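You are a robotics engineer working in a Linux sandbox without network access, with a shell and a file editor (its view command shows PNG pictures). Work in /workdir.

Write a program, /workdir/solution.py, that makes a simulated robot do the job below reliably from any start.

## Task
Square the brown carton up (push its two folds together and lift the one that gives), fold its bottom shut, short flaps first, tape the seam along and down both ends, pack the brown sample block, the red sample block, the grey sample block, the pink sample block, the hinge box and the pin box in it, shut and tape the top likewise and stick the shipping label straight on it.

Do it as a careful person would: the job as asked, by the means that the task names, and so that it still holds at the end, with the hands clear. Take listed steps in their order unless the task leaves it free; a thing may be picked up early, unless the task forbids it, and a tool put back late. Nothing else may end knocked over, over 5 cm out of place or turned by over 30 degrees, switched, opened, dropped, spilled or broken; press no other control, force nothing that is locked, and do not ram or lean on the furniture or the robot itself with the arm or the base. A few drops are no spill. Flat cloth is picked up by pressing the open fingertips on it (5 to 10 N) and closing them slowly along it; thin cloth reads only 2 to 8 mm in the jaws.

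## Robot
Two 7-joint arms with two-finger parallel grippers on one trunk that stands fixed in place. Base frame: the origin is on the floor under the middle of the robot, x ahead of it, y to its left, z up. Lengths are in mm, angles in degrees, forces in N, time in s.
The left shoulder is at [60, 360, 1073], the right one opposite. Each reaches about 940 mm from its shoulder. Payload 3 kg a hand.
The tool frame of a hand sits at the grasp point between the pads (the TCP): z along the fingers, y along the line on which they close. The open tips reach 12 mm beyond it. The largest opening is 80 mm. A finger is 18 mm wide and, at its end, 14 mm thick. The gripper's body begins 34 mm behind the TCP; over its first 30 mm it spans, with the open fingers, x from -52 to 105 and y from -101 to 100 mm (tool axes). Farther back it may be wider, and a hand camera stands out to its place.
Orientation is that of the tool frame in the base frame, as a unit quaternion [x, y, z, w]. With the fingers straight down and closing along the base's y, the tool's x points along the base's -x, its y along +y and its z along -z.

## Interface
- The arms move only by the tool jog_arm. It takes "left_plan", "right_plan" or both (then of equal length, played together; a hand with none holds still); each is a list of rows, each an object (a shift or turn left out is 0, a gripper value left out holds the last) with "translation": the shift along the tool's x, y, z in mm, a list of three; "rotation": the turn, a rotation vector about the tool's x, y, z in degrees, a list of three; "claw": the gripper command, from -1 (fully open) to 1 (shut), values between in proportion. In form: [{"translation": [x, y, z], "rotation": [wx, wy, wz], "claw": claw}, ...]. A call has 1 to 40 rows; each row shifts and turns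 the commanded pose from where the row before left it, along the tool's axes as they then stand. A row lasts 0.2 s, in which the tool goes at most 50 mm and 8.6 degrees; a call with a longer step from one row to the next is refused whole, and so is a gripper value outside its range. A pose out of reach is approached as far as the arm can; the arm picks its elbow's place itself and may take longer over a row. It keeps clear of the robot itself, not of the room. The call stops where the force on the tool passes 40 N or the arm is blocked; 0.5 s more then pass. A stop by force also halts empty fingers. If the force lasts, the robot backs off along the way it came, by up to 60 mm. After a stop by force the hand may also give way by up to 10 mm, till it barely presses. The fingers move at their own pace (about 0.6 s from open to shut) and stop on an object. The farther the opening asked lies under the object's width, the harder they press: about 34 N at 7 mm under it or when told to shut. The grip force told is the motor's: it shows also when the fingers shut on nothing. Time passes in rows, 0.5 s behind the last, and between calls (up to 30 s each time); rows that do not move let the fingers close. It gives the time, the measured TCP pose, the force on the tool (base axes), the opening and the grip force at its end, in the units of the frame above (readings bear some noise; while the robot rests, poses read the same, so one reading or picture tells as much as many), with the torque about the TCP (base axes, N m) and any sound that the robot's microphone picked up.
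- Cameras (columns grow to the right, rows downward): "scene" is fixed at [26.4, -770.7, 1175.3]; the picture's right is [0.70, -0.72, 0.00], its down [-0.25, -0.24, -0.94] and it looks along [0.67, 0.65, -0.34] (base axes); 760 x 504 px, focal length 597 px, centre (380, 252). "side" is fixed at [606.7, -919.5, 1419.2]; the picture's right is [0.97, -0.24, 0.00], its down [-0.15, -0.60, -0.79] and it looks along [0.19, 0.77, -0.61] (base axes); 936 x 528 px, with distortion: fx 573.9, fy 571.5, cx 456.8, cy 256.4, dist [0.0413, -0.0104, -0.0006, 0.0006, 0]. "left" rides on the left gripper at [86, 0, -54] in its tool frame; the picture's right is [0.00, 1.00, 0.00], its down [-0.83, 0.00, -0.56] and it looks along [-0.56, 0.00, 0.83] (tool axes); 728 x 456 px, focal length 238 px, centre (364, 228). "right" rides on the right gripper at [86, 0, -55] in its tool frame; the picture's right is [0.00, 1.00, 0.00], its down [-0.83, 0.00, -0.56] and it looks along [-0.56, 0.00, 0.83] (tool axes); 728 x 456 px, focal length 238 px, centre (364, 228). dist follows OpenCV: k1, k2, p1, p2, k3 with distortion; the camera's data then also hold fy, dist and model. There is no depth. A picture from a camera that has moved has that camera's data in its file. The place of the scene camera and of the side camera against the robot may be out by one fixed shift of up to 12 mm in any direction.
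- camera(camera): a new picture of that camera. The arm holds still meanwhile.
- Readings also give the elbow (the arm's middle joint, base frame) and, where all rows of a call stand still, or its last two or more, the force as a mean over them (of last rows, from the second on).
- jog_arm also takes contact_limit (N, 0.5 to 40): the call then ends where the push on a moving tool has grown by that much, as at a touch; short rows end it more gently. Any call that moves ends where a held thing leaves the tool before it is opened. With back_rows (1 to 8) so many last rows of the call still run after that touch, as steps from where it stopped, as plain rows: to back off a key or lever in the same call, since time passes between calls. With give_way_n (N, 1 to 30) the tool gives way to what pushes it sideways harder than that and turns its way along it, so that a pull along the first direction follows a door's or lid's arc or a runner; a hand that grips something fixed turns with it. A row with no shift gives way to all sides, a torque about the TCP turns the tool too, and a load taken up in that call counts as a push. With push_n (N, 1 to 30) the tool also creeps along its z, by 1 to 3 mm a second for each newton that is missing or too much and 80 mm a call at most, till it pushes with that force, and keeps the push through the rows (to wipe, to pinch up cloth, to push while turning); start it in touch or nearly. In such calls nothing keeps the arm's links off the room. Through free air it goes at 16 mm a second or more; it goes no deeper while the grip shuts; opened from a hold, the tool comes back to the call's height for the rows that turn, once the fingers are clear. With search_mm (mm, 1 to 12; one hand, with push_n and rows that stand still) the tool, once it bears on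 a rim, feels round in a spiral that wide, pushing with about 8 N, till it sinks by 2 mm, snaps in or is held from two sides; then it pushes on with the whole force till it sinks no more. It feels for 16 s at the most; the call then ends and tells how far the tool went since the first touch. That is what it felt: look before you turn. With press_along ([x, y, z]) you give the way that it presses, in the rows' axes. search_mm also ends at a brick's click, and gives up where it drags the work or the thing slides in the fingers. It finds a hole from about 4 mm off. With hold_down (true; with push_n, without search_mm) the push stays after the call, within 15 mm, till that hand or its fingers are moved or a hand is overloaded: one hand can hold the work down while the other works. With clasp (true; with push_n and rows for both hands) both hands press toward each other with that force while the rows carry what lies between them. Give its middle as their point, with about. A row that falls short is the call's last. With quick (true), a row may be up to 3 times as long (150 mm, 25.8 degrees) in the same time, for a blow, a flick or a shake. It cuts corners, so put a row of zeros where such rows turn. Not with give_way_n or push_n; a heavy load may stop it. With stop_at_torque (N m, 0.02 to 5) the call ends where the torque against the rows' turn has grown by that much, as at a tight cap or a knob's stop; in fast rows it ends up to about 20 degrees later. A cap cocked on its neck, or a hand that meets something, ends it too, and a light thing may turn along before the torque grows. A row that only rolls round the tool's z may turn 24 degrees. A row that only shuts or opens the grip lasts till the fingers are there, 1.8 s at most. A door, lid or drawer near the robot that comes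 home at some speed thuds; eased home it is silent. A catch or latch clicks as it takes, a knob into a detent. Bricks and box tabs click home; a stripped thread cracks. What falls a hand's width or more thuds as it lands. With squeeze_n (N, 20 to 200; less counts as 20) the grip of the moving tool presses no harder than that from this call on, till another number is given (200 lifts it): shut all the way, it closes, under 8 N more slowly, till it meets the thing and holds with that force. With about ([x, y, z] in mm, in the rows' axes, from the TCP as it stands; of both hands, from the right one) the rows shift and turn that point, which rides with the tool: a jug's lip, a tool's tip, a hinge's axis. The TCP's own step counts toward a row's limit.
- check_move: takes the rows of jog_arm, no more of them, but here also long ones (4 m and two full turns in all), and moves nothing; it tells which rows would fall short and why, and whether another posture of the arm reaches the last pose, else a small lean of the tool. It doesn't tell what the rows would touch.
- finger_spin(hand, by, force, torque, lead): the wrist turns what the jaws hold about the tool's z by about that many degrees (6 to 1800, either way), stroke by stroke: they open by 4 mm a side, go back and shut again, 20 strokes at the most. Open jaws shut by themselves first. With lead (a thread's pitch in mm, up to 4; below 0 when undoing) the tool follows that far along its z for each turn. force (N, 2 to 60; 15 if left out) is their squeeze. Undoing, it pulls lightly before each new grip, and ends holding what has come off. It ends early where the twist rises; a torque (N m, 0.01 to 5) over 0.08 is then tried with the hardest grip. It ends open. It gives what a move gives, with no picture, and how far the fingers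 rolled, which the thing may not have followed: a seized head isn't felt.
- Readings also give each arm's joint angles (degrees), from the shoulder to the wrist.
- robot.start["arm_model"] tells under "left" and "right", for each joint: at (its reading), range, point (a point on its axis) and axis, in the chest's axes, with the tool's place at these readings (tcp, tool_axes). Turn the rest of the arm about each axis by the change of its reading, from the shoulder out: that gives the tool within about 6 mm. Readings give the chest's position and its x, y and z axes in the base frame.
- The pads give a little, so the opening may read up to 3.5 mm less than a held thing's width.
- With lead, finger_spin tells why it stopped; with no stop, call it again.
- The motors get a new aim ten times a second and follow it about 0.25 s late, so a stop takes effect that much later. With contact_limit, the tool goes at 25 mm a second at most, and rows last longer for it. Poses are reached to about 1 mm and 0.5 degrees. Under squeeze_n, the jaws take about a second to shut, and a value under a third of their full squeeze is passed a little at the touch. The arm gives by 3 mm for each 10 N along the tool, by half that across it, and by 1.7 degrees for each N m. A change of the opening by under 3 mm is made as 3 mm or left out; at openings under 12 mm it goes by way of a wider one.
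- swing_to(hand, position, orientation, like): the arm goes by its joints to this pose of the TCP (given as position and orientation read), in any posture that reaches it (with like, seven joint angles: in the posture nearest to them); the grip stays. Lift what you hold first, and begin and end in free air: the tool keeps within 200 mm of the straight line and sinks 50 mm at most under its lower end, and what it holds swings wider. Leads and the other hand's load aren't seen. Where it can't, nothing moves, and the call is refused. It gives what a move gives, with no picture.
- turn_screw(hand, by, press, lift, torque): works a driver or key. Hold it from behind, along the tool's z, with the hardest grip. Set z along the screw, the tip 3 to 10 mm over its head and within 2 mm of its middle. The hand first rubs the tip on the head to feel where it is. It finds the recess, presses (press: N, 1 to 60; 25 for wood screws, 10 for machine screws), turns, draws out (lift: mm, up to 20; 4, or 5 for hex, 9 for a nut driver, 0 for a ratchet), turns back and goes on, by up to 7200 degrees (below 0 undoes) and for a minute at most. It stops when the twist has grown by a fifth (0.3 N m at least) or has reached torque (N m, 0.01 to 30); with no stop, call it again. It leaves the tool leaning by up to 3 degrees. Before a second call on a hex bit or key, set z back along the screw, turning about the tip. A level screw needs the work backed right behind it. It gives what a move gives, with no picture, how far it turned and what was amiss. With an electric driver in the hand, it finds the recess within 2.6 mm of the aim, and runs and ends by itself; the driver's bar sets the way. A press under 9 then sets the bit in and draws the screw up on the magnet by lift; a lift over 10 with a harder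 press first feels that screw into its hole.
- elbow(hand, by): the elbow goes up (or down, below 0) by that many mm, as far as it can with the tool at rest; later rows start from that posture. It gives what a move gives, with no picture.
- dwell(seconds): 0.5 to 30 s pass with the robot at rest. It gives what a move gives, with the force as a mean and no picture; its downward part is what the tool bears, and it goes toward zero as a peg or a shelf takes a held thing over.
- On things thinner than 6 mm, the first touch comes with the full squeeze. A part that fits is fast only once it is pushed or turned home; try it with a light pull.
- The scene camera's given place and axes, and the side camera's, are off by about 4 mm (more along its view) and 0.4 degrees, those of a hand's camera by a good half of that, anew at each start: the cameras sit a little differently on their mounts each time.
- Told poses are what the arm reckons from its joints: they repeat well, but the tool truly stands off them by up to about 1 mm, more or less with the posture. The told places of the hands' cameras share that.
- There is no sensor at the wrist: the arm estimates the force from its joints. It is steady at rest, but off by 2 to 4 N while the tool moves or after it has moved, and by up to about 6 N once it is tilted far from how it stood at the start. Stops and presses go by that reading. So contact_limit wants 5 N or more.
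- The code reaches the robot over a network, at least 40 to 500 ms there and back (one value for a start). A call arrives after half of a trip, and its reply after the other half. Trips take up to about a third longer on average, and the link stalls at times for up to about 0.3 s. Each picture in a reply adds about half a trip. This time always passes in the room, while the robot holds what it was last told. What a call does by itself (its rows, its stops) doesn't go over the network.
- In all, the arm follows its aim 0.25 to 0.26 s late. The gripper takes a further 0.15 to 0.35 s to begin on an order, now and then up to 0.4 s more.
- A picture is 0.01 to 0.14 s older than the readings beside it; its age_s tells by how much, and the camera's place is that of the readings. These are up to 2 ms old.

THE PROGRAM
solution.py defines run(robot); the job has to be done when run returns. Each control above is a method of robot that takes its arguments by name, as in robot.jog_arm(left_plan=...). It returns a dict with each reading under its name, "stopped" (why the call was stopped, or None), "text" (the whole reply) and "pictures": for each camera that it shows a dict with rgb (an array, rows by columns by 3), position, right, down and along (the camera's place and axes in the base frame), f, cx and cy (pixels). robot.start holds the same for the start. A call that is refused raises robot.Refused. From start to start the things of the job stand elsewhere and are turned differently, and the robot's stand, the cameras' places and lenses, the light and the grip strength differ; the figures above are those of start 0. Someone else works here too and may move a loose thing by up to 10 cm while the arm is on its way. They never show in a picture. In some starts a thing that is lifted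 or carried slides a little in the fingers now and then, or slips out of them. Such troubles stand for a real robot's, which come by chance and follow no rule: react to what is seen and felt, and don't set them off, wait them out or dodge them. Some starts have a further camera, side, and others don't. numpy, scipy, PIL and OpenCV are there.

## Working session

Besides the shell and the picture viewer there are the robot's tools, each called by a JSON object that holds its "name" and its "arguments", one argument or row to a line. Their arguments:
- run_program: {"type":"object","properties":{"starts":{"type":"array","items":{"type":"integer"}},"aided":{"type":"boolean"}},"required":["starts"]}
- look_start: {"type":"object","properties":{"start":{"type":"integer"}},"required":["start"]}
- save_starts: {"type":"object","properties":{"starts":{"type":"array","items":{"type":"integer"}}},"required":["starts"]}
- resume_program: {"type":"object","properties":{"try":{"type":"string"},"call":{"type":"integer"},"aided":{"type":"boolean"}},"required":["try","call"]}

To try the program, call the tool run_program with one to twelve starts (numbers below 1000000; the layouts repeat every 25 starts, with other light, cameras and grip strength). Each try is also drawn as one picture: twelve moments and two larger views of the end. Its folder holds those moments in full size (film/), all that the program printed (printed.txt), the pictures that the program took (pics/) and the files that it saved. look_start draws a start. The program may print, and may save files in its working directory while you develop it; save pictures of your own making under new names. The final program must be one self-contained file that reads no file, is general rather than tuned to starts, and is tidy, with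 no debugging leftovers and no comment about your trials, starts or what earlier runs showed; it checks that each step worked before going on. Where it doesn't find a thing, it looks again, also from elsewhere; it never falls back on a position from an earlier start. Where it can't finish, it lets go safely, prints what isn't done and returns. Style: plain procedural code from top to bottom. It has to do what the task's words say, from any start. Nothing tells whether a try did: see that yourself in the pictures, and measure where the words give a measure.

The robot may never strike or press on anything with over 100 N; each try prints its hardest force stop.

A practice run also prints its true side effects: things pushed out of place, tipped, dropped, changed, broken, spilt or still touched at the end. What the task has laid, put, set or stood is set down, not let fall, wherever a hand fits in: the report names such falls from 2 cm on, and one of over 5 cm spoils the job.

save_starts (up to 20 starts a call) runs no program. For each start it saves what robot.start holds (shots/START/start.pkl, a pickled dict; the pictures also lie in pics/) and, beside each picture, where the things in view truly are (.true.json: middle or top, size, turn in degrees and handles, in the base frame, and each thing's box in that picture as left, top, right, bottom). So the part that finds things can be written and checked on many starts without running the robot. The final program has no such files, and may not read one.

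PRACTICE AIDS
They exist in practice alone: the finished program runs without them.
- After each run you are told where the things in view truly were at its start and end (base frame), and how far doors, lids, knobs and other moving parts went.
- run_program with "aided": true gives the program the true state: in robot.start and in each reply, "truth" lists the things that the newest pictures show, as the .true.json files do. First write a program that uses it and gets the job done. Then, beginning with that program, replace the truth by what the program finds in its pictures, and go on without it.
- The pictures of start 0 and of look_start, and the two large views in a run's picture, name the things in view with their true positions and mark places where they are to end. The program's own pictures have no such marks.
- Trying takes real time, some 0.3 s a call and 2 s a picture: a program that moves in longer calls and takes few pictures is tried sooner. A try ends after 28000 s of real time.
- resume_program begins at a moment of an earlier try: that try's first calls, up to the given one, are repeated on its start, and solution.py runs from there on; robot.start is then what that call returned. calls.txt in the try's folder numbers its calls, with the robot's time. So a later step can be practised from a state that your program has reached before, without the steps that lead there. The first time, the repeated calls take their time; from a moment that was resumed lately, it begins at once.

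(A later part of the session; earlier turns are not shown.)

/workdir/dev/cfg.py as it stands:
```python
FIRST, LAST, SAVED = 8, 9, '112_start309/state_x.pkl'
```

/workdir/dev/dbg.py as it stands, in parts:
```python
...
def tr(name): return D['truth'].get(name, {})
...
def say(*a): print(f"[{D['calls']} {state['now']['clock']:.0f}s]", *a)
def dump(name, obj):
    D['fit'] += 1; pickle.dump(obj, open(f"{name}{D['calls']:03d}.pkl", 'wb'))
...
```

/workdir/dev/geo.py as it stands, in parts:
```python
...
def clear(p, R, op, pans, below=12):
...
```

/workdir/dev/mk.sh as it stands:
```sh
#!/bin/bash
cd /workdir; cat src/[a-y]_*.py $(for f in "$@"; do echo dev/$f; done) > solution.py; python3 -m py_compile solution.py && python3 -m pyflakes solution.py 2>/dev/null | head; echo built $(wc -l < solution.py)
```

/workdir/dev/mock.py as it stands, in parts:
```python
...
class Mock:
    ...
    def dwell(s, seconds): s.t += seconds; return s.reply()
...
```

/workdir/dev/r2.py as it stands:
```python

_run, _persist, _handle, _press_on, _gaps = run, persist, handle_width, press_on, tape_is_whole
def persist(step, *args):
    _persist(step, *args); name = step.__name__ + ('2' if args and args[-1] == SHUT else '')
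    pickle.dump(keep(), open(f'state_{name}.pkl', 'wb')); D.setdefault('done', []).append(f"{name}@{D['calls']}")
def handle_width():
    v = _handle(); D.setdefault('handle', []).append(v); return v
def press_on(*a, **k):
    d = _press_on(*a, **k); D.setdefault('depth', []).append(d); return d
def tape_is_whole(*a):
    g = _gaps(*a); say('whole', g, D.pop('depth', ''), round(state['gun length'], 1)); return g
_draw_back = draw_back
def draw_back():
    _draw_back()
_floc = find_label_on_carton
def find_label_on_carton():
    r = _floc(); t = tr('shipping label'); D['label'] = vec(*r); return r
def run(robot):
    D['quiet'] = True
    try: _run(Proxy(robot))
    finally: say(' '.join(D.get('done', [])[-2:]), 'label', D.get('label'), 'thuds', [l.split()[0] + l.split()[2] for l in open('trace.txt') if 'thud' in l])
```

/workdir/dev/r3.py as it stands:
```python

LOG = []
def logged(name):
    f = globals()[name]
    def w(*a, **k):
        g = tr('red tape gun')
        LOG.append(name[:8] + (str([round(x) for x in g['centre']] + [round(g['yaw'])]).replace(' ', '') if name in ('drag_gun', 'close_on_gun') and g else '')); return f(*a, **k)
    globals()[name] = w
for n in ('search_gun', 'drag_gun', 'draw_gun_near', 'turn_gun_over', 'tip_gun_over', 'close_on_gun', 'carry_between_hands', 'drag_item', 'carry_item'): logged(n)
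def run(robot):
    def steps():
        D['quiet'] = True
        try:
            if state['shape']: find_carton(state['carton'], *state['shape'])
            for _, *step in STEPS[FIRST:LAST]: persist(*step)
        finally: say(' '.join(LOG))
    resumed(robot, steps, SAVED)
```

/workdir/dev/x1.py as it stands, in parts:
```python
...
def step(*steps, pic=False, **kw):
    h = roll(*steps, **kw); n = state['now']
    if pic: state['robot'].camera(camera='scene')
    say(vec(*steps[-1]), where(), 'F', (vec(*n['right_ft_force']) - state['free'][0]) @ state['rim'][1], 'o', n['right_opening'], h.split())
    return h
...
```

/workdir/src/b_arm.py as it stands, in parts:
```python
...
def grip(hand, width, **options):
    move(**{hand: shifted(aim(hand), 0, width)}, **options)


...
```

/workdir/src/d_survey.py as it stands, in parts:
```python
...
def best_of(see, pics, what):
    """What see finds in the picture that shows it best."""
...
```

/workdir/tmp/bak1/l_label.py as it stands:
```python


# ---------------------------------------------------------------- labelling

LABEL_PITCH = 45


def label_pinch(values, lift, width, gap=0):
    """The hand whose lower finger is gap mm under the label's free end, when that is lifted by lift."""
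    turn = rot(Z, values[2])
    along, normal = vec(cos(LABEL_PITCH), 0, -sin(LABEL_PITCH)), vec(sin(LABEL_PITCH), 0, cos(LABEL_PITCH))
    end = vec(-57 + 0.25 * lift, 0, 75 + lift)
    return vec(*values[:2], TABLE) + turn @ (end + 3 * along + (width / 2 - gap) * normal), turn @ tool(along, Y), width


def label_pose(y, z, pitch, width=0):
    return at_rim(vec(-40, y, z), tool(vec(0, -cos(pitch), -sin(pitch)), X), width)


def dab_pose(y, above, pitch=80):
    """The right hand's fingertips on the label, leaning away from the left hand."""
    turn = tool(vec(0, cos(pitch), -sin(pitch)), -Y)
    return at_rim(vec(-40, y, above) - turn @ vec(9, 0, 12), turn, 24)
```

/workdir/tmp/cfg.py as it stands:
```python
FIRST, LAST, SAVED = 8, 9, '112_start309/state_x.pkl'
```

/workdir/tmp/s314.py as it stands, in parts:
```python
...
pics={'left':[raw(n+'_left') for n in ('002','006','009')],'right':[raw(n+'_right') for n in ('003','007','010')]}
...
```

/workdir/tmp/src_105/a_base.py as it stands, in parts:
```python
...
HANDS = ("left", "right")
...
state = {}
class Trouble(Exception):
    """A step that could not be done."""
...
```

```bash
cd /workdir && python dev/ends.py tmp/a.png runs/112_start305 runs/112_start306 runs/112_start307 runs/112_start308 runs/112_start310 runs/112_start311 runs/112_start312 runs/112_start313; cat src/l_label.py
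```

```text
# ---------------------------------------------------------------- labelling

LABEL_PITCH = 45
LABEL_ASIDE = 40
LABELLING_PLACE = vec(628, -318, 35)


def label_pinch(values, lift, width, gap=0):
    """The hand whose lower finger is gap mm under the label's free end, when that is lifted by lift."""
    turn = rot(Z, values[2])
    along, normal = vec(cos(LABEL_PITCH), 0, -sin(LABEL_PITCH)), vec(sin(LABEL_PITCH), 0, cos(LABEL_PITCH))
    end = vec(-57 + 0.25 * lift, 0, 75 + lift)
    return vec(*values[:2], TABLE) + turn @ (end + 3 * along + (width / 2 - gap) * normal), turn @ tool(along, Y), width


def label_pose(y, z, pitch, width=0):
    """The hand that lays the label along the seam, its free end first."""
    return at_rim(vec(-LABEL_ASIDE, y, z), tool(vec(0, -cos(pitch), -sin(pitch)), X), width)


def dab_pose(x, y, above, pitch):
    """A hand's fingertips over the carton's top, leaning away from the hand that lays the label."""
    turn = tool(vec(0, cos(pitch), -sin(pitch)), -Y)
    return at_rim(vec(x, y, above) - turn @ vec(9, 0, 12), turn, 24)


def carry_to_labelling_place():
    """Brings the carton where it is clear of the feeder and both hands reach its top."""
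    carry_between_hands(LABELLING_PLACE, SHUT)
    find_carton((*LABELLING_PLACE, 90), SHUT, SHUT)
    if not carton_is_at(LABELLING_PLACE):
        raise Trouble("the carton slipped while it was carried")


def find_label(hand):
    """Looks for the label on its feeder."""
    for back, height in ((205, 1010), (245, 1050), (225, 980)):
        target = vec(*state["label"][:2], TABLE + 75)
        travel(**{hand: (*facing(hand, target + vec(-back, 60 * SIDE[hand], height - target[2]), target), 80)})
        values, quality = see_label(look(hand))
        if quality > 0.5:
            state["label"] = values
            return values
    raise Trouble("the label was not found on its feeder")


def take_label():
    """Lifts the label's free end on the lower finger, pinches it and draws the label off its feeder."""
    hand, other = HANDS if leeway("left", label_pinch(state["label"], 0, 40, 8)) > 20 else HANDS[::-1]
    state["label hands"] = hand, other
    travel(**{other: REST[other]})
    values = find_label(hand)
    back = rot(Z, values[2]) @ -X
    start = label_pinch(values, 0, 40, 8)
    travel(**{hand: shifted(start, 20 * back + 150 * Z, 40)})
    move(**{hand: shifted(start, 20 * back + 10 * Z)}, speed=120)
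    settle(hand)
    move(**{hand: start}, speed=40)
    move(**{hand: [label_pinch(values, *step) for step in ((0, 40), (10, 36), (20, 26), (27, 12), (30, 0))]}, speed=20, squeeze_n=200)
    grip(hand, 0)
    move(**{hand: [shifted(aim(hand), 15 * back + 50 * Z), shifted(aim(hand), 50 * back + 150 * Z)]}, speed=80)
    seen, quality = see_label(look(hand))
    if quality > 0.5 and np.linalg.norm(seen[:2] - values[:2]) < 40:
        raise Trouble("the label stayed on its feeder")


def lay_label():
    """Lays the label on the carton, and pins it with the other hand while the glued finger pulls free."""
    hand, other = state["label hands"]
    values = state["carton"]
    set_rim(values[:4] + (0, 0, 180 * (hand == "right"), 0), SHUT)
    travel(**{hand: label_pose(5, 140, 45)})
    travel(**{other: dab_pose(-LABEL_ASIDE, -130, 110, 60)})
    settle(*HANDS)
    seen, _ = see_carton([look(other)], values, SHUT, SHUT)
    if np.linalg.norm(seen[:2] - values[:2]) > 12:
        raise Trouble("the carton has been moved")
    move(**{hand: [label_pose(*step) for step in ((5, 90, 45), (12, 80, 45), (28, 58, 45), (38, 38, 47), (42, 28, 48))]}, speed=40)
    move(**{other: [dab_pose(-LABEL_ASIDE, -75, 25, 60), dab_pose(-LABEL_ASIDE, -42, 12, 60)]}, speed=80)
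    move(**{other: dab_pose(-LABEL_ASIDE, -42, -6, 60)}, contact_limit=6, speed=15)
    move(**{other: shifted(aim(other), -3 * Z)})
    move(**{hand: label_pose(42, 32, 48, 12)})
    move(**{hand: label_pose(80, 32, 48)[:2]}, speed=15)
    move(**{hand: label_pose(110, 160, 48, 12)}, speed=120)
    move(**{other: dab_pose(-LABEL_ASIDE, -60, 160, 60)}, speed=120)


def find_label_on_carton():
    """Where the label lies in the frame of the carton's top, and how far it is turned against the seam."""
    values = find_carton(state["carton"], SHUT, SHUT)
    set_rim(values, SHUT)
    area = (values[0] - 170, values[0] + 170, values[1] - 170, values[1] + 170)
    seen = best_of(lambda pic: see_label(pic, 106, area), state["views"], "the label on the carton")
    return (*(vec(*(seen[:2] - values[:2]), 0) @ state["rim"][1])[:2], wrap(seen[2] - values[2] - 90, 180))


def press_label():
    """Dabs the label down from end to end."""
    x, y, _ = find_label_on_carton()
    travel(REST["left"], dab_pose(x, y - 50, 120, 80))
    move(right=dab_pose(x, y - 50, 14, 80), speed=120)
    settle("right")
    move(right=dab_pose(x, y - 50, -6, 80), contact_limit=6, speed=15)
    top = aim("right")[0][2] - dab_pose(x, y, 0, 80)[0][2]
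    move(right=[dab_pose(x, y + along, top + above, 80) for along in range(-50, 51, 14) for above in (6, -3, -3, 6)], speed=30)
    rise("right", 1000)
    x, y, turn = find_label_on_carton()
    if abs(turn) > 6 or abs(x) > 52 or abs(y) > 65:
        raise Trouble("the label does not lie straight on the carton's top")
```

View /workdir/tmp/a.png

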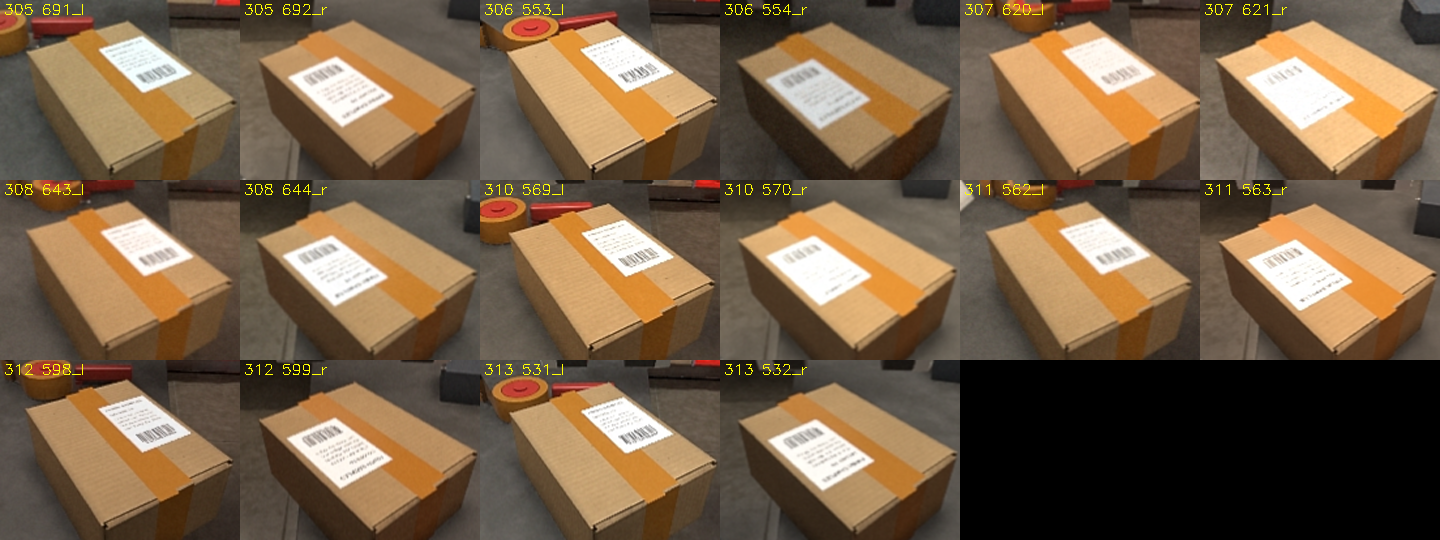

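```bash
cd /workdir && bash dev/mk.sh >/dev/null && cat >> tmp/s314.py <<'E'
state["gun"] = best_of(see_gun, pics["right"], "the tape gun")
state.update({(h,'load'):None for h in HANDS})
pickle.dump(dict(state),open('runs/112_start314/state_x.pkl','wb'))
E
python tmp/s314.py >/dev/null; echo "FIRST, LAST, SAVED = 1, 2, '112_start314/state_x.pkl'" > dev/cfg.py; bash dev/mk.sh dbg.py r2.py r3.py cfg.py
```

```text
built 2044
```

{"name": "resume_program", "arguments": {
  "try": "112_start314",
  "call": 48,
  "aided": true
}}

```text
start 314: the program ran to its end; ended at 149 s after 29 calls; force stops 0; side effects: none; picture: runs/114_start314/film.png
truly, at the start (base frame, mm): brown carton middle [735.0, -205.0, 742.0], turned -90.0 degrees; sample block middle [632.0, -15.0, 751.0], turned 78.0 degrees; brown carton inside top [690.0, -205.0, 828.0], turned -90.0 degrees; sample block middle [740.0, 197.0, 751.0], turned -101.0 degrees; sample block middle [717.0, -14.0, 751.0], turned -176.0 degrees; sample block middle [628.0, 195.0, 751.0], turned -165.0 degrees; hinge box middle [889.0, 128.0, 756.0], turned 14.0 degrees; pin box middle [772.0, 51.0, 756.0], turned -3.0 degrees; shipping label middle [865.0, 25.0, 815.0], turned -90.0 degrees; brown carton front bottom flap middle [641.0, -205.0, 742.0], turned to 0.0 degrees (shut 90.0, open 0.0); brown carton left bottom flap middle [645.0, -170.0, 749.0], turned to 0.0 degrees (shut 90.0, open 0.0); brown carton back bottom flap middle [641.0, -375.0, 752.0], turned to 0.0 degrees (shut 90.0, open 0.0); brown carton right bottom flap middle [645.0, -410.0, 745.0], turned to -0.0 degrees (shut 90.0, open 0.0); brown carton left wall middle [735.0, -170.0, 749.0], turned to 2.0 degrees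 (shut 90.0, open 0.0); brown carton back wall middle [735.0, -375.0, 752.0], turned to 178.0 degrees (shut 90.0, open 0.0); brown carton right wall middle [735.0, -411.0, 745.0], turned to 2.0 degrees (shut 90.0, open 0.0)
truly, at the end (base frame, mm): brown carton middle [735.0, -205.0, 742.0], turned -90.0 degrees; sample block middle [610.0, 29.0, 751.0], turned -91.0 degrees; brown carton inside top [690.0, -205.0, 828.0], turned -90.0 degrees; sample block middle [740.0, 197.0, 751.0], turned -101.0 degrees; sample block middle [656.0, 284.0, 751.0], turned 180.0 degrees; sample block middle [628.0, 195.0, 751.0], turned -165.0 degrees; hinge box middle [889.0, 128.0, 756.0], turned 14.0 degrees; pin box middle [772.0, 51.0, 756.0], turned -3.0 degrees; shipping label middle [865.0, 25.0, 815.0], turned -90.0 degrees; brown carton back wall middle [735.0, -375.0, 752.0], turned to 178.0 degrees (shut 90.0, open 0.0); brown carton back bottom flap middle [641.0, -375.0, 752.0], turned to 0.0 degrees (shut 90.0, open 0.0); brown carton right wall middle [735.0, -411.0, 745.0], turned to 2.0 degrees (shut 90.0, open 0.0); brown carton right bottom flap middle [645.0, -410.0, 745.0], turned to -0.0 degrees (shut 90.0, open 0.0); brown carton back top flap middle [829.0, -375.0, 752.0], turned to 0.0 degrees (shut 90.0, open 0.0); brown carton front bottom flap middle [641.0, -205.0, 742.0], turned to 0.0 degrees (shut 90.0, open 0.0); brown carton right top flap middle [825.0, -410.0, 745.0], turned to -0.0 degrees (shut 90.0, open 0.0)
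truly, parts that move: brown carton front bottom flap turns from 90 (shut) to 0 (open) degrees: 0 at the start, 0 to 0 on the way, 0 at the end; brown carton left bottom flap turns from 90 (shut) to 0 (open) degrees: 0 at the start, 0 to 0 on the way, 0 at the end; brown carton back bottom flap turns from 90 (shut) to 0 (open) degrees: 0 at the start, 0 to 0 on the way, 0 at the end; brown carton right bottom flap turns from 90 (shut) to 0 (open) degrees: -0 at the start, -0 to -0 on the way, -0 at the end; brown carton left wall turns from 90 (shut) to 0 (open) degrees: 2 at the start, 2 to 2 on the way, 2 at the end; brown carton back wall turns from 90 (shut) to 0 (open) degrees: 178 at the start, 178 to 178 on the way, 178 at the end; brown carton right wall turns from 90 (shut) to 0 (open) degrees: 2 at the start, 2 to 2 on the way, 2 at the end; brown carton back top flap turns from 90 (shut) to 0 (open) degrees: 0 at the start, 0 to 0 on the way, 0 at the end
[29 149s] drag_ite carry_it
```

```bash
cd /workdir && cat > dev/x5.py <<'E'

LOG = []
def logged(name):
    f = globals()[name]
    def w(*a, **k):
        g = tr('red tape gun')
        LOG.append(name[:4] + (str([round(x) for x in g['centre']] + [round(g['yaw'])]).replace(' ', '') if name in ('drag_gun', 'close_on_gun') and g else '')); return f(*a, **k)
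    globals()[name] = w
for n in ('search_gun', 'drag_gun', 'draw_gun_near', 'turn_gun_over', 'tip_gun_over', 'close_on_gun', 'carry_between_hands'): logged(n)
PLAN = []
def release(what):
    say(' '.join(LOG)); LOG.clear(); say('release', what); PLAN[0] = None
    grip('right', 27); state['robot'].dwell(seconds=1.5); grip('right', 0)
_carry, _roll, _seam = carry_gun, roll, tape_seam
def carry_gun(*way):
    if PLAN and PLAN[0] == 'stand' and len(way) == 9 and way[0][0][2] < way[-1][0][2] - 100: _carry(*way[:6]); release('stand')
    elif PLAN and PLAN[0] == 'over' and len(way) == 3 and state.get('roller'): _carry(*way[:2]); release('over')
    else: _carry(*way)
def roll(*steps, **k):
    n = {'lean': 1, 'corner': 2, 'wall': 3}.get(PLAN[0]) if PLAN and steps[0] == (-150, 35, -25) else None
    if n: _roll(*steps[:n], **k); release(PLAN[0]); return _roll(steps[n - 1], **k)
    return _roll(*steps, **k)
_p2 = persist
def persist(step, *args):
    if step.__name__ == 'survey':
        _p2(step, *args); k = int(state['gun'][2] + state['carton'][0]) % 4
        PLAN[:] = [['wall', 'corner'], ['corner', 'over'], ['lean', 'wall'], ['over', 'lean']][k]; return
    try: _p2(step, *args)
    finally:
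        if step.__name__ == 'tape_seam': say(' '.join(LOG)); LOG.clear(); PLAN.pop(0)
    if step.__name__ == 'tape_seam' and not PLAN: raise Trouble('the test is over')
E
bash dev/mk.sh dbg.py r2.py x5.py
```

```text
built 2057
```

{"name": "run_program", "arguments": {
  "starts": [1,5,10,13,16,20,22,24],
  "aided": true
}}

```text
start 1: the program ran to its end; ended at 862 s after 519 calls; force stops 3, the hardest at 61 N; side effects: sp gun on the floor; picture: runs/115_start1/film.png
truly, at the start (base frame, mm): brown carton middle [727.0, -328.0, 742.0], turned -88.0 degrees; sample block middle [571.0, -135.0, 751.0], turned -106.0 degrees; brown carton inside top [682.0, -329.0, 828.0], turned -88.0 degrees; sample block middle [770.0, -91.0, 751.0], turned -147.0 degrees; sample block middle [658.0, -111.0, 751.0], turned -88.0 degrees; sample block middle [627.0, 151.0, 751.0], turned -64.0 degrees; hinge box middle [778.0, 61.0, 756.0], turned -68.0 degrees; pin box middle [634.0, -6.0, 756.0], turned -92.0 degrees; shipping label middle [891.0, -122.0, 815.0], turned -64.0 degrees; brown carton left bottom flap middle [635.0, -296.0, 749.0], turned to 0.0 degrees (shut 90.0, open 0.0); brown carton front bottom flap middle [633.0, -331.0, 742.0], turned to 0.0 degrees (shut 90.0, open 0.0); brown carton back bottom flap middle [639.0, -501.0, 752.0], turned to 0.0 degrees (shut 90.0, open 0.0); brown carton left wall middle [725.0, -292.0, 749.0], turned to 2.0 degrees (shut 90.0, open 0.0); brown carton right bottom flap middle [644.0, -536.0, 745.0], turned to -0.0 degrees (shut 90.0, open 0.0)
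truly, at the end (base frame, mm): brown carton middle [522.0, -173.0, 872.0], turned -90.0 degrees; sample block middle [730.0, 164.0, 751.0], turned -90.0 degrees; brown carton inside top [608.0, -173.0, 919.0], turned -90.0 degrees; sample block middle [820.0, 180.0, 751.0], turned -90.0 degrees; sample block middle [654.0, 255.0, 751.0], turned 179.0 degrees; sample block middle [627.0, 151.0, 751.0], turned -64.0 degrees; hinge box middle [778.0, 61.0, 756.0], turned -68.0 degrees; pin box middle [640.0, 49.0, 756.0], turned -88.0 degrees; shipping label middle [891.0, -122.0, 815.0], turned -64.0 degrees; brown carton right bottom flap middle [609.0, -255.0, 920.0], turned to 91.9 degrees (shut 90.0, open 0.0); brown carton right wall middle [609.0, -298.0, 874.0], turned to 87.7 degrees (shut 90.0, open 0.0); brown carton left bottom flap middle [606.0, -97.0, 920.0], turned to 91.2 degrees (shut 90.0, open 0.0); brown carton back bottom flap middle [651.0, -179.0, 926.0], turned to 90.3 degrees (shut 90.0, open 0.0); brown carton left wall middle [609.0, -54.0, 874.0], turned to 87.7 degrees (shut 90.0, open 0.0); brown carton front bottom flap middle [564.0, -173.0, 924.0], turned to 90.3 degrees (shut 90.0, open 0.0); brown carton back wall middle [696.0, -179.0, 876.0], turned to 92.3 degrees (shut 90.0, open 0.0)
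truly, parts that move: brown carton left bottom flap turns from 90 (shut) to 0 (open) degrees: 0 at the start, -0.6 to 172 on the way, 91.2 at the end; brown carton front bottom flap turns from 90 (shut) to 0 (open) degrees: 0 at the start, 0 to 90.3 on the way, 90.3 at the end; brown carton back bottom flap turns from 90 (shut) to 0 (open) degrees: 0 at the start, -2.6 to 90.3 on the way, 90.3 at the end; brown carton left wall turns from 90 (shut) to 0 (open) degrees: 2 at the start, 2 to 95.4 on the way, 87.7 at the end; brown carton right bottom flap turns from 90 (shut) to 0 (open) degrees: -0 at the start, -0.5 to 172 on the way, 91.9 at the end; brown carton back wall turns from 90 (shut) to 0 (open) degrees: 178 at the start, 84.6 to 178 on the way, 92.3 at the end; brown carton right wall turns from 90 (shut) to 0 (open) degrees: 2 at the start, 2 to 95.4 on the way, 87.7 at the end; brown carton back top flap turns from 90 (shut) to 0 (open) degrees: 0 at the start, 0 to 0.1 on the way, 0.1 at the end
[181 351s] clos[751,-692,769,18]
[181 351s] release over
tape_seam: stopped in row 29 (right hand): the force on the tool passed its limit at 45 N (the readings are from after the stop); the commanded pose is now the measured one
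putting the gun down: stopped in row 4 (right hand): the force on the tool passed its limit at 61 N (the readings are from after the stop); the commanded pose is now the measured one
tape_seam: stopped in row 34 (right hand): the force on the tool passed its limit at 51 N (the readings are from after the stop); the commanded pose is now the measured one
tape_seam: the tape gun was not found
tape_seam: the tape gun was not found
tape_seam: the tape gun was not found
tape_seam: the tape gun was not found
[519 862s] sear carr sear turn clos[678,-471,769,171] carr sear carr sear sear sear sear sear sear sear sear sear sear sear sear sear sear sear sear sear sear sear sear sear sear sear sear sear sear sear sear sear sear sear sear sear sear sear sear sear sear
Stopped, because it went wrong six times. Not done: tape the bottom, turn the carton over, pack it, carry it to the taping place, fold the top's short flaps, fold the top's long flaps, tape the top, carry it to the labelling place, take the label, lay it on the carton, press it down, put the tape gun back.
[519 862s] fold_short_flaps@152 fold_long_flaps@159 label None thuds ['235carry_between_hands']

start 5: the program ran to its end; ended at 1464 s after 649 calls; force stops 0; side effects: none; picture: runs/115_start5/film.png
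truly, at the start (base frame, mm): brown carton middle [737.0, -156.0, 742.0], turned -99.0 degrees; sample block middle [624.0, 94.0, 751.0], turned -86.0 degrees; brown carton inside top [693.0, -149.0, 828.0], turned -99.0 degrees; sample block middle [572.0, 218.0, 751.0], turned 78.0 degrees; sample block middle [877.0, 221.0, 751.0], turned -134.0 degrees; sample block middle [748.0, 270.0, 751.0], turned 76.0 degrees; hinge box middle [737.0, 92.0, 756.0], turned 106.0 degrees; pin box middle [665.0, 251.0, 756.0], turned -68.0 degrees; shipping label middle [907.0, 81.0, 815.0], turned -111.0 degrees; brown carton back bottom flap middle [618.0, -310.0, 752.0], turned to 0.0 degrees (shut 90.0, open 0.0); brown carton front bottom flap middle [644.0, -142.0, 742.0], turned to 0.0 degrees (shut 90.0, open 0.0); brown carton left bottom flap middle [653.0, -108.0, 749.0], turned to 0.0 degrees (shut 90.0, open 0.0); brown carton back wall middle [711.0, -324.0, 752.0], turned to 178.0 degrees (shut 90.0, open 0.0); brown carton right bottom flap middle [617.0, -345.0, 745.0], turned to -0.0 degrees (shut 90.0, open 0.0); brown carton left wall middle [742.0, -121.0, 749.0], turned to 2.0 degrees (shut 90.0, open 0.0); brown carton right wall middle [706.0, -359.0, 745.0], turned to 2.0 degrees (shut 90.0, open 0.0)
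truly, at the end (base frame, mm): brown carton middle [524.0, -174.0, 872.0], turned -90.0 degrees; sample block middle [624.0, 94.0, 751.0], turned -86.0 degrees; brown carton inside top [609.0, -173.0, 919.0], turned -90.0 degrees; sample block middle [572.0, 218.0, 751.0], turned 78.0 degrees; sample block middle [877.0, 221.0, 751.0], turned -134.0 degrees; sample block middle [748.0, 270.0, 751.0], turned 76.0 degrees; hinge box middle [737.0, 92.0, 756.0], turned 106.0 degrees; pin box middle [665.0, 251.0, 756.0], turned -68.0 degrees; shipping label middle [907.0, 81.0, 815.0], turned -111.0 degrees; brown carton left bottom flap middle [608.0, -96.0, 920.0], turned to 90.9 degrees (shut 90.0, open 0.0); brown carton left wall middle [610.0, -53.0, 874.0], turned to 89.0 degrees (shut 90.0, open 0.0); red tape gun middle [1006.0, -541.0, 789.0], turned 100.0 degrees; brown carton front bottom flap middle [556.0, -174.0, 951.0], turned to 51.7 degrees (shut 90.0, open 0.0); brown carton back bottom flap middle [661.0, -176.0, 953.0], turned to 52.0 degrees (shut 90.0, open 0.0); brown carton back wall middle [697.0, -175.0, 876.0], turned to 91.0 degrees (shut 90.0, open 0.0); brown carton left top flap middle [612.0, -53.0, 784.0], turned to -0.3 degrees (shut 90.0, open 0.0)
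truly, parts that move: brown carton back bottom flap turns from 90 (shut) to 0 (open) degrees: 0 at the start, -2.8 to 90.3 on the way, 52 at the end; brown carton front bottom flap turns from 90 (shut) to 0 (open) degrees: 0 at the start, 0 to 90.3 on the way, 51.7 at the end; brown carton left bottom flap turns from 90 (shut) to 0 (open) degrees: 0 at the start, -0.5 to 172 on the way, 90.9 at the end; brown carton back wall turns from 90 (shut) to 0 (open) degrees: 178 at the start, 85 to 178 on the way, 91 at the end; brown carton right bottom flap turns from 90 (shut) to 0 (open) degrees: -0 at the start, -0.4 to 172 on the way, 91.7 at the end; brown carton left wall turns from 90 (shut) to 0 (open) degrees: 2 at the start, 2 to 95 on the way, 89 at the end; brown carton right wall turns from 90 (shut) to 0 (open) degrees: 2 at the start, 2 to 95 on the way, 89 at the end; brown carton right top flap turns from 90 (shut) to 0 (open) degrees: -0 at the start, -0.1 to 0.7 on the way, -0.1 at the end
[112 243s] clos[850,-557,769,6] clos[723,-742,769,0]
[112 243s] release lean
tape_seam: the gun has slipped in the fingers
tape_seam: the tape gun was not found
tape_seam: the tape gun was not found
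tape_seam: the tape gun was not found
tape_seam: the tape gun was not found
tape_seam: the tape gun was not found
[649 1464s] sear carr sear drag[1039,-535,789,138] sear drag[1013,-540,789,108] sear drag[1013,-540,789,108] sear drag[1012,-540,789,107] sear drag[1012,-540,789,107] sear drag[1012,-540,789,107] sear drag[1012,-540,789,107] sear drag[1011,-540,789,106] sear drag[1011,-540,789,106] sear drag[1011,-540,789,106] sear drag[1011,-540,789,106] sear drag[1011,-540,789,106] sear drag[1010,-541,789,105] sear drag[1010,-541,789,105] sear drag[1010,-541,789,105] sear drag[1010,-541,789,105] sear drag[1010,-541,789,105] sear drag[1010,-541,789,105] sear drag[1010,-541,789,105] sear drag[1010,-541,789,104] sear drag[1010,-541,789,104] sear drag[1010,-541,789,104] sear drag[1010,-541,789,104] sear drag[1010,-541,789,104] sear drag[1010,-541,789,104] sear drag[1010,-541,789,104] sear drag[1010,-541,789,104] sear drag[1010,-541,789,104] sear drag[1010,-541,789,104] sear drag[1010,-541,789,104] sear drag[1010,-541,789,104] sear drag[1010,-541,789,104] sear drag[1010,-541,789,104] sear drag[1010,-541,789,104] sear drag[1010,-541,789,104] sear drag[1010,-541,789,104] sear drag[1010,-541,789,104] sear drag[1010,-541,789,104] sear drag[1009,-541,789,103] sear drag[1009,-541,789,103] sear drag[1009,-541,789,103] sear drag[1009,-541,789,103] sear drag[1009,-541,789,103] sear drag[1009,-541,789,103] sear drag[1009,-541,789,103] sear drag[1009,-541,789,103] sear drag[1009,-541,789,103] sear drag[1009,-541,789,103] sear drag[1009,-541,789,103]
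Stopped, because it went wrong six times. Not done: tape the bottom, turn the carton over, pack it, carry it to the taping place, fold the top's short flaps, fold the top's long flaps, tape the top, carry it to the labelling place, take the label, lay it on the carton, press it down, put the tape gun back.
[649 1464s] fold_short_flaps@78 fold_long_flaps@85 label None thuds ['113release']

start 10: the program ran to its end; ended at 982 s after 492 calls; force stops 0; side effects: none; picture: runs/115_start10/film.png
truly, at the start (base frame, mm): brown carton middle [711.0, -150.0, 742.0], turned -84.0 degrees; sample block middle [588.0, 148.0, 751.0], turned 8.0 degrees; brown carton inside top [667.0, -155.0, 828.0], turned -84.0 degrees; sample block middle [708.0, 277.0, 751.0], turned 64.0 degrees; sample block middle [619.0, 32.0, 751.0], turned -85.0 degrees; sample block middle [611.0, 264.0, 751.0], turned -4.0 degrees; hinge box middle [751.0, 130.0, 756.0], turned -81.0 degrees; pin box middle [870.0, 239.0, 756.0], turned 147.0 degrees; shipping label middle [844.0, 101.0, 815.0], turned -100.0 degrees; brown carton left bottom flap middle [618.0, -125.0, 749.0], turned to 0.0 degrees (shut 90.0, open 0.0); brown carton front bottom flap middle [618.0, -160.0, 742.0], turned to 0.0 degrees (shut 90.0, open 0.0); brown carton left wall middle [708.0, -115.0, 749.0], turned to 2.0 degrees (shut 90.0, open 0.0); brown carton back bottom flap middle [636.0, -329.0, 752.0], turned to 0.0 degrees (shut 90.0, open 0.0); brown carton back wall middle [729.0, -319.0, 752.0], turned to 178.0 degrees (shut 90.0, open 0.0); brown carton left top flap middle [797.0, -106.0, 749.0], turned to 0.0 degrees (shut 90.0, open 0.0); brown carton front top flap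 middle [805.0, -140.0, 742.0], turned to 0.0 degrees (shut 90.0, open 0.0)
truly, at the end (base frame, mm): brown carton middle [527.0, -174.0, 872.0], turned -89.0 degrees; sample block middle [588.0, 148.0, 751.0], turned 8.0 degrees; brown carton inside top [613.0, -173.0, 919.0], turned -89.0 degrees; sample block middle [708.0, 277.0, 751.0], turned 64.0 degrees; sample block middle [619.0, 32.0, 751.0], turned -85.0 degrees; sample block middle [611.0, 264.0, 751.0], turned -4.0 degrees; hinge box middle [751.0, 130.0, 756.0], turned -81.0 degrees; pin box middle [870.0, 239.0, 756.0], turned 147.0 degrees; shipping label middle [844.0, 101.0, 815.0], turned -100.0 degrees; brown carton right bottom flap middle [615.0, -253.0, 920.0], turned to 91.7 degrees (shut 90.0, open 0.0); brown carton right wall middle [616.0, -297.0, 874.0], turned to 88.6 degrees (shut 90.0, open 0.0); brown carton left bottom flap middle [611.0, -96.0, 920.0], turned to 91.6 degrees (shut 90.0, open 0.0); brown carton back bottom flap middle [665.0, -176.0, 953.0], turned to 52.3 degrees (shut 90.0, open 0.0); brown carton left wall middle [612.0, -53.0, 874.0], turned to 88.6 degrees (shut 90.0, open 0.0); brown carton front bottom flap middle [557.0, -173.0, 953.0], turned to 47.4 degrees (shut 90.0, open 0.0); brown carton back wall middle [701.0, -175.0, 876.0], turned to 91.4 degrees (shut 90.0, open 0.0)
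truly, parts that move: brown carton left bottom flap turns from 90 (shut) to 0 (open) degrees: 0 at the start, -0.2 to 172 on the way, 91.6 at the end; brown carton front bottom flap turns from 90 (shut) to 0 (open) degrees: 0 at the start, 0 to 90.3 on the way, 47.4 at the end; brown carton left wall turns from 90 (shut) to 0 (open) degrees: 2 at the start, 2 to 94.9 on the way, 88.6 at the end; brown carton back bottom flap turns from 90 (shut) to 0 (open) degrees: 0 at the start, -2.6 to 90.3 on the way, 52.3 at the end; brown carton back wall turns from 90 (shut) to 0 (open) degrees: 178 at the start, 85.1 to 178 on the way, 91.4 at the end; brown carton left top flap turns from 90 (shut) to 0 (open) degrees: 0 at the start, 0 to 0 on the way, -0 at the end; brown carton front top flap turns from 90 (shut) to 0 (open) degrees: 0 at the start, -0.1 to 0.2 on the way, -0.1 at the end; brown carton right bottom flap turns from 90 (shut) to 0 (open) degrees: -0 at the start, -0.2 to 172 on the way, 91.7 at the end
tape_seam: the gun has slipped out of the fingers
[195 449s] clos[809,-544,769,8] clos[724,-743,769,0] sear carr sear clos[772,-551,769,141] carr clos[728,-742,769,0]
[195 449s] release lean
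tape_seam: the gun has slipped in the fingers
tape_seam: the tape gun was not found
tape_seam: the tape gun was not found
tape_seam: the tape gun was not found
tape_seam: the tape gun was not found
[492 982s] sear drag[884,-425,1072,141] sear drag[1059,-625,767,179] sear drag[1062,-635,767,178] sear drag[1065,-645,767,177] sear carr sear sear sear sear sear sear sear sear sear sear sear sear sear sear sear sear sear sear sear sear sear sear sear sear sear sear sear sear sear sear sear sear sear sear sear
Stopped, because it went wrong six times. Not done: tape the bottom, turn the carton over, pack it, carry it to the taping place, fold the top's short flaps, fold the top's long flaps, tape the top, carry it to the labelling place, take the label, lay it on the carton, press it down, put the tape gun back.
[492 982s] fold_short_flaps@78 fold_long_flaps@85 label None thuds ['107carry_gun', '196release']

start 13: the program crashed; ended at 437 s after 195 calls; force stops 1, the hardest at 44 N; side effects: sp gun is still touched; picture: runs/115_start13/film.png
truly, at the start (base frame, mm): brown carton middle [740.0, -123.0, 742.0], turned -90.0 degrees; sample block middle [619.0, 150.0, 751.0], turned -170.0 degrees; brown carton inside top [695.0, -123.0, 828.0], turned -90.0 degrees; sample block middle [591.0, 262.0, 751.0], turned 110.0 degrees; sample block middle [785.0, 60.0, 751.0], turned 94.0 degrees; sample block middle [670.0, 77.0, 751.0], turned -177.0 degrees; hinge box middle [667.0, 296.0, 756.0], turned 96.0 degrees; pin box middle [731.0, 179.0, 756.0], turned -153.0 degrees; shipping label middle [913.0, 89.0, 815.0], turned -109.0 degrees; brown carton back bottom flap middle [646.0, -293.0, 752.0], turned to 0.0 degrees (shut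 90.0, open 0.0); brown carton right bottom flap middle [650.0, -328.0, 745.0], turned to -0.0 degrees (shut 90.0, open 0.0); brown carton back wall middle [740.0, -293.0, 752.0], turned to 178.0 degrees (shut 90.0, open 0.0); brown carton front bottom flap middle [646.0, -123.0, 742.0], turned to 0.0 degrees (shut 90.0, open 0.0); brown carton left bottom flap middle [650.0, -88.0, 749.0], turned to 0.0 degrees (shut 90.0, open 0.0); brown carton right wall middle [740.0, -328.0, 745.0], turned to 2.0 degrees (shut 90.0, open 0.0); brown carton left wall middle [740.0, -88.0, 749.0], turned to 2.0 degrees (shut 90.0, open 0.0)
truly, at the end (base frame, mm): brown carton middle [623.0, -315.0, 876.0], turned -37.0 degrees; sample block middle [619.0, 150.0, 751.0], turned -170.0 degrees; brown carton inside top [676.0, -247.0, 921.0], turned -37.0 degrees; sample block middle [591.0, 262.0, 751.0], turned 110.0 degrees; sample block middle [785.0, 60.0, 751.0], turned 94.0 degrees; sample block middle [670.0, 77.0, 751.0], turned -177.0 degrees; hinge box middle [667.0, 296.0, 756.0], turned 96.0 degrees; pin box middle [731.0, 179.0, 756.0], turned -153.0 degrees; shipping label middle [913.0, 89.0, 815.0], turned -109.0 degrees; red tape gun middle [812.0, -346.0, 1159.0], turned -154.0 degrees; brown carton right bottom flap middle [742.0, -295.0, 921.0], turned to 92.4 degrees (shut 90.0, open 0.0); brown carton back bottom flap middle [713.0, -209.0, 953.0], turned to 53.5 degrees (shut 90.0, open 0.0); brown carton front bottom flap middle [644.0, -288.0, 953.0], turned to 53.4 degrees (shut 90.0, open 0.0); brown carton right wall middle [775.0, -323.0, 876.0], turned to 87.7 degrees (shut 90.0, open 0.0); brown carton left bottom flap middle [615.0, -202.0,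 922.0], turned to 91.5 degrees (shut 90.0, open 0.0); brown carton back wall middle [734.0, -182.0, 876.0], turned to 92.3 degrees (shut 90.0, open 0.0)
truly, parts that move: brown carton back bottom flap turns from 90 (shut) to 0 (open) degrees: 0 at the start, -2.8 to 90.3 on the way, 53.5 at the end; brown carton right bottom flap turns from 90 (shut) to 0 (open) degrees: -0 at the start, -0.3 to 172 on the way, 92.4 at the end; brown carton back wall turns from 90 (shut) to 0 (open) degrees: 178 at the start, 85.1 to 178 on the way, 92.3 at the end; brown carton front bottom flap turns from 90 (shut) to 0 (open) degrees: 0 at the start, 0 to 90.3 on the way, 53.4 at the end; brown carton left bottom flap turns from 90 (shut) to 0 (open) degrees: 0 at the start, -0.1 to 172 on the way, 91.5 at the end; brown carton right wall turns from 90 (shut) to 0 (open) degrees: 2 at the start, 2 to 94.9 on the way, 87.7 at the end; brown carton left wall turns from 90 (shut) to 0 (open) degrees: 2 at the start, 2 to 94.9 on the way, 87.7 at the end; brown carton right top flap turns from 90 (shut) to 0 (open) degrees: -0 at the start, -0 to 0.4 on the way, 0.4 at the end
[107 246s] clos[764,-541,769,6] clos[724,-743,769,0]
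[107 246s] release over
tape_seam: stopped in row 8 (right hand): the force on the tool passed its limit at 44 N (the readings are from after the stop); the commanded pose is now the measured one
[195 437s] sear tip_ clos[701,-628,789,121] sear clos[712,-624,769,-15] clos[723,-743,769,0]
[195 437s] fold_short_flaps@78 fold_long_flaps@85 label None thuds []
Traceback (most recent call last):
  File "solution.py", line 2025, in run
    try: _run(Proxy(robot))
         ~~~~^^^^^^^^^^^^^^
  File "solution.py", line 1933, in run
    persist(*step)
    ~~~~~~~^^^^^^^
  File "solution.py", line 2054, in persist
    try: _p2(step, *args)
         ~~~^^^^^^^^^^^^^
  File "solution.py", line 2009, in persist
    _persist(step, *args); name = step.__name__ + ('2' if args and args[-1] == SHUT else '')
    ~~~~~~~~^^^^^^^^^^^^^
  File "solution.py", line 1897, in persist
    return step(*args)
  File "solution.py", line 1633, in tape_seam
    lay_tape(lower)
    ~~~~~~~~^^^^^^^
  File "solution.py", line 1621, in lay_tape
    roll_tape()
    ~~~~~~~~~^^
  File "solution.py", line 1557, in roll_tape
    press_on([[(-7 - END, z, -38), (4.5 - END, z + 8, -38), (4.5 - END, z + 13, -38)] for z in (-55, -35, -15)], (1, 0), 8, 1.1)
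    ~~~~~~~~^^^^^^^^^^^^^^^^^^^^^^^^^^^^^^^^^^^^^^^^^^^^^^^^^^^^^^^^^^^^^^^^^^^^^^^^^^^^^^^^^^^^^^^^^^^^^^^^^^^^^^^^^^^^^^^^^^^^
  File "solution.py", line 2014, in press_on
    d = _press_on(*a, **k); D.setdefault('depth', []).append(d); return d
  File "solution.py", line 1529, in press_on
    while "rip" not in roll(*(step + depth * vec(*inward, 0) for step in stretch), **options):
                       ~~~~^^^^^^^^^^^^^^^^^^^^^^^^^^^^^^^^^^^^^^^^^^^^^^^^^^^^^^^^^^^^^^^^^^
  File "solution.py", line 2046, in roll
    n = {'lean': 1, 'corner': 2, 'wall': 3}.get(PLAN[0]) if PLAN and steps[0] == (-150, 35, -25) else None
                                                                     ^^^^^^^^^^^^^^^^^^^^^^^^^^^
ValueError: The truth value of an array with more than one element is ambiguous. Use a.any() or a.all()

start 16: the program ran to its end; ended at 1581 s after 643 calls; force stops 0; side effects: none; picture: runs/115_start16/film.png
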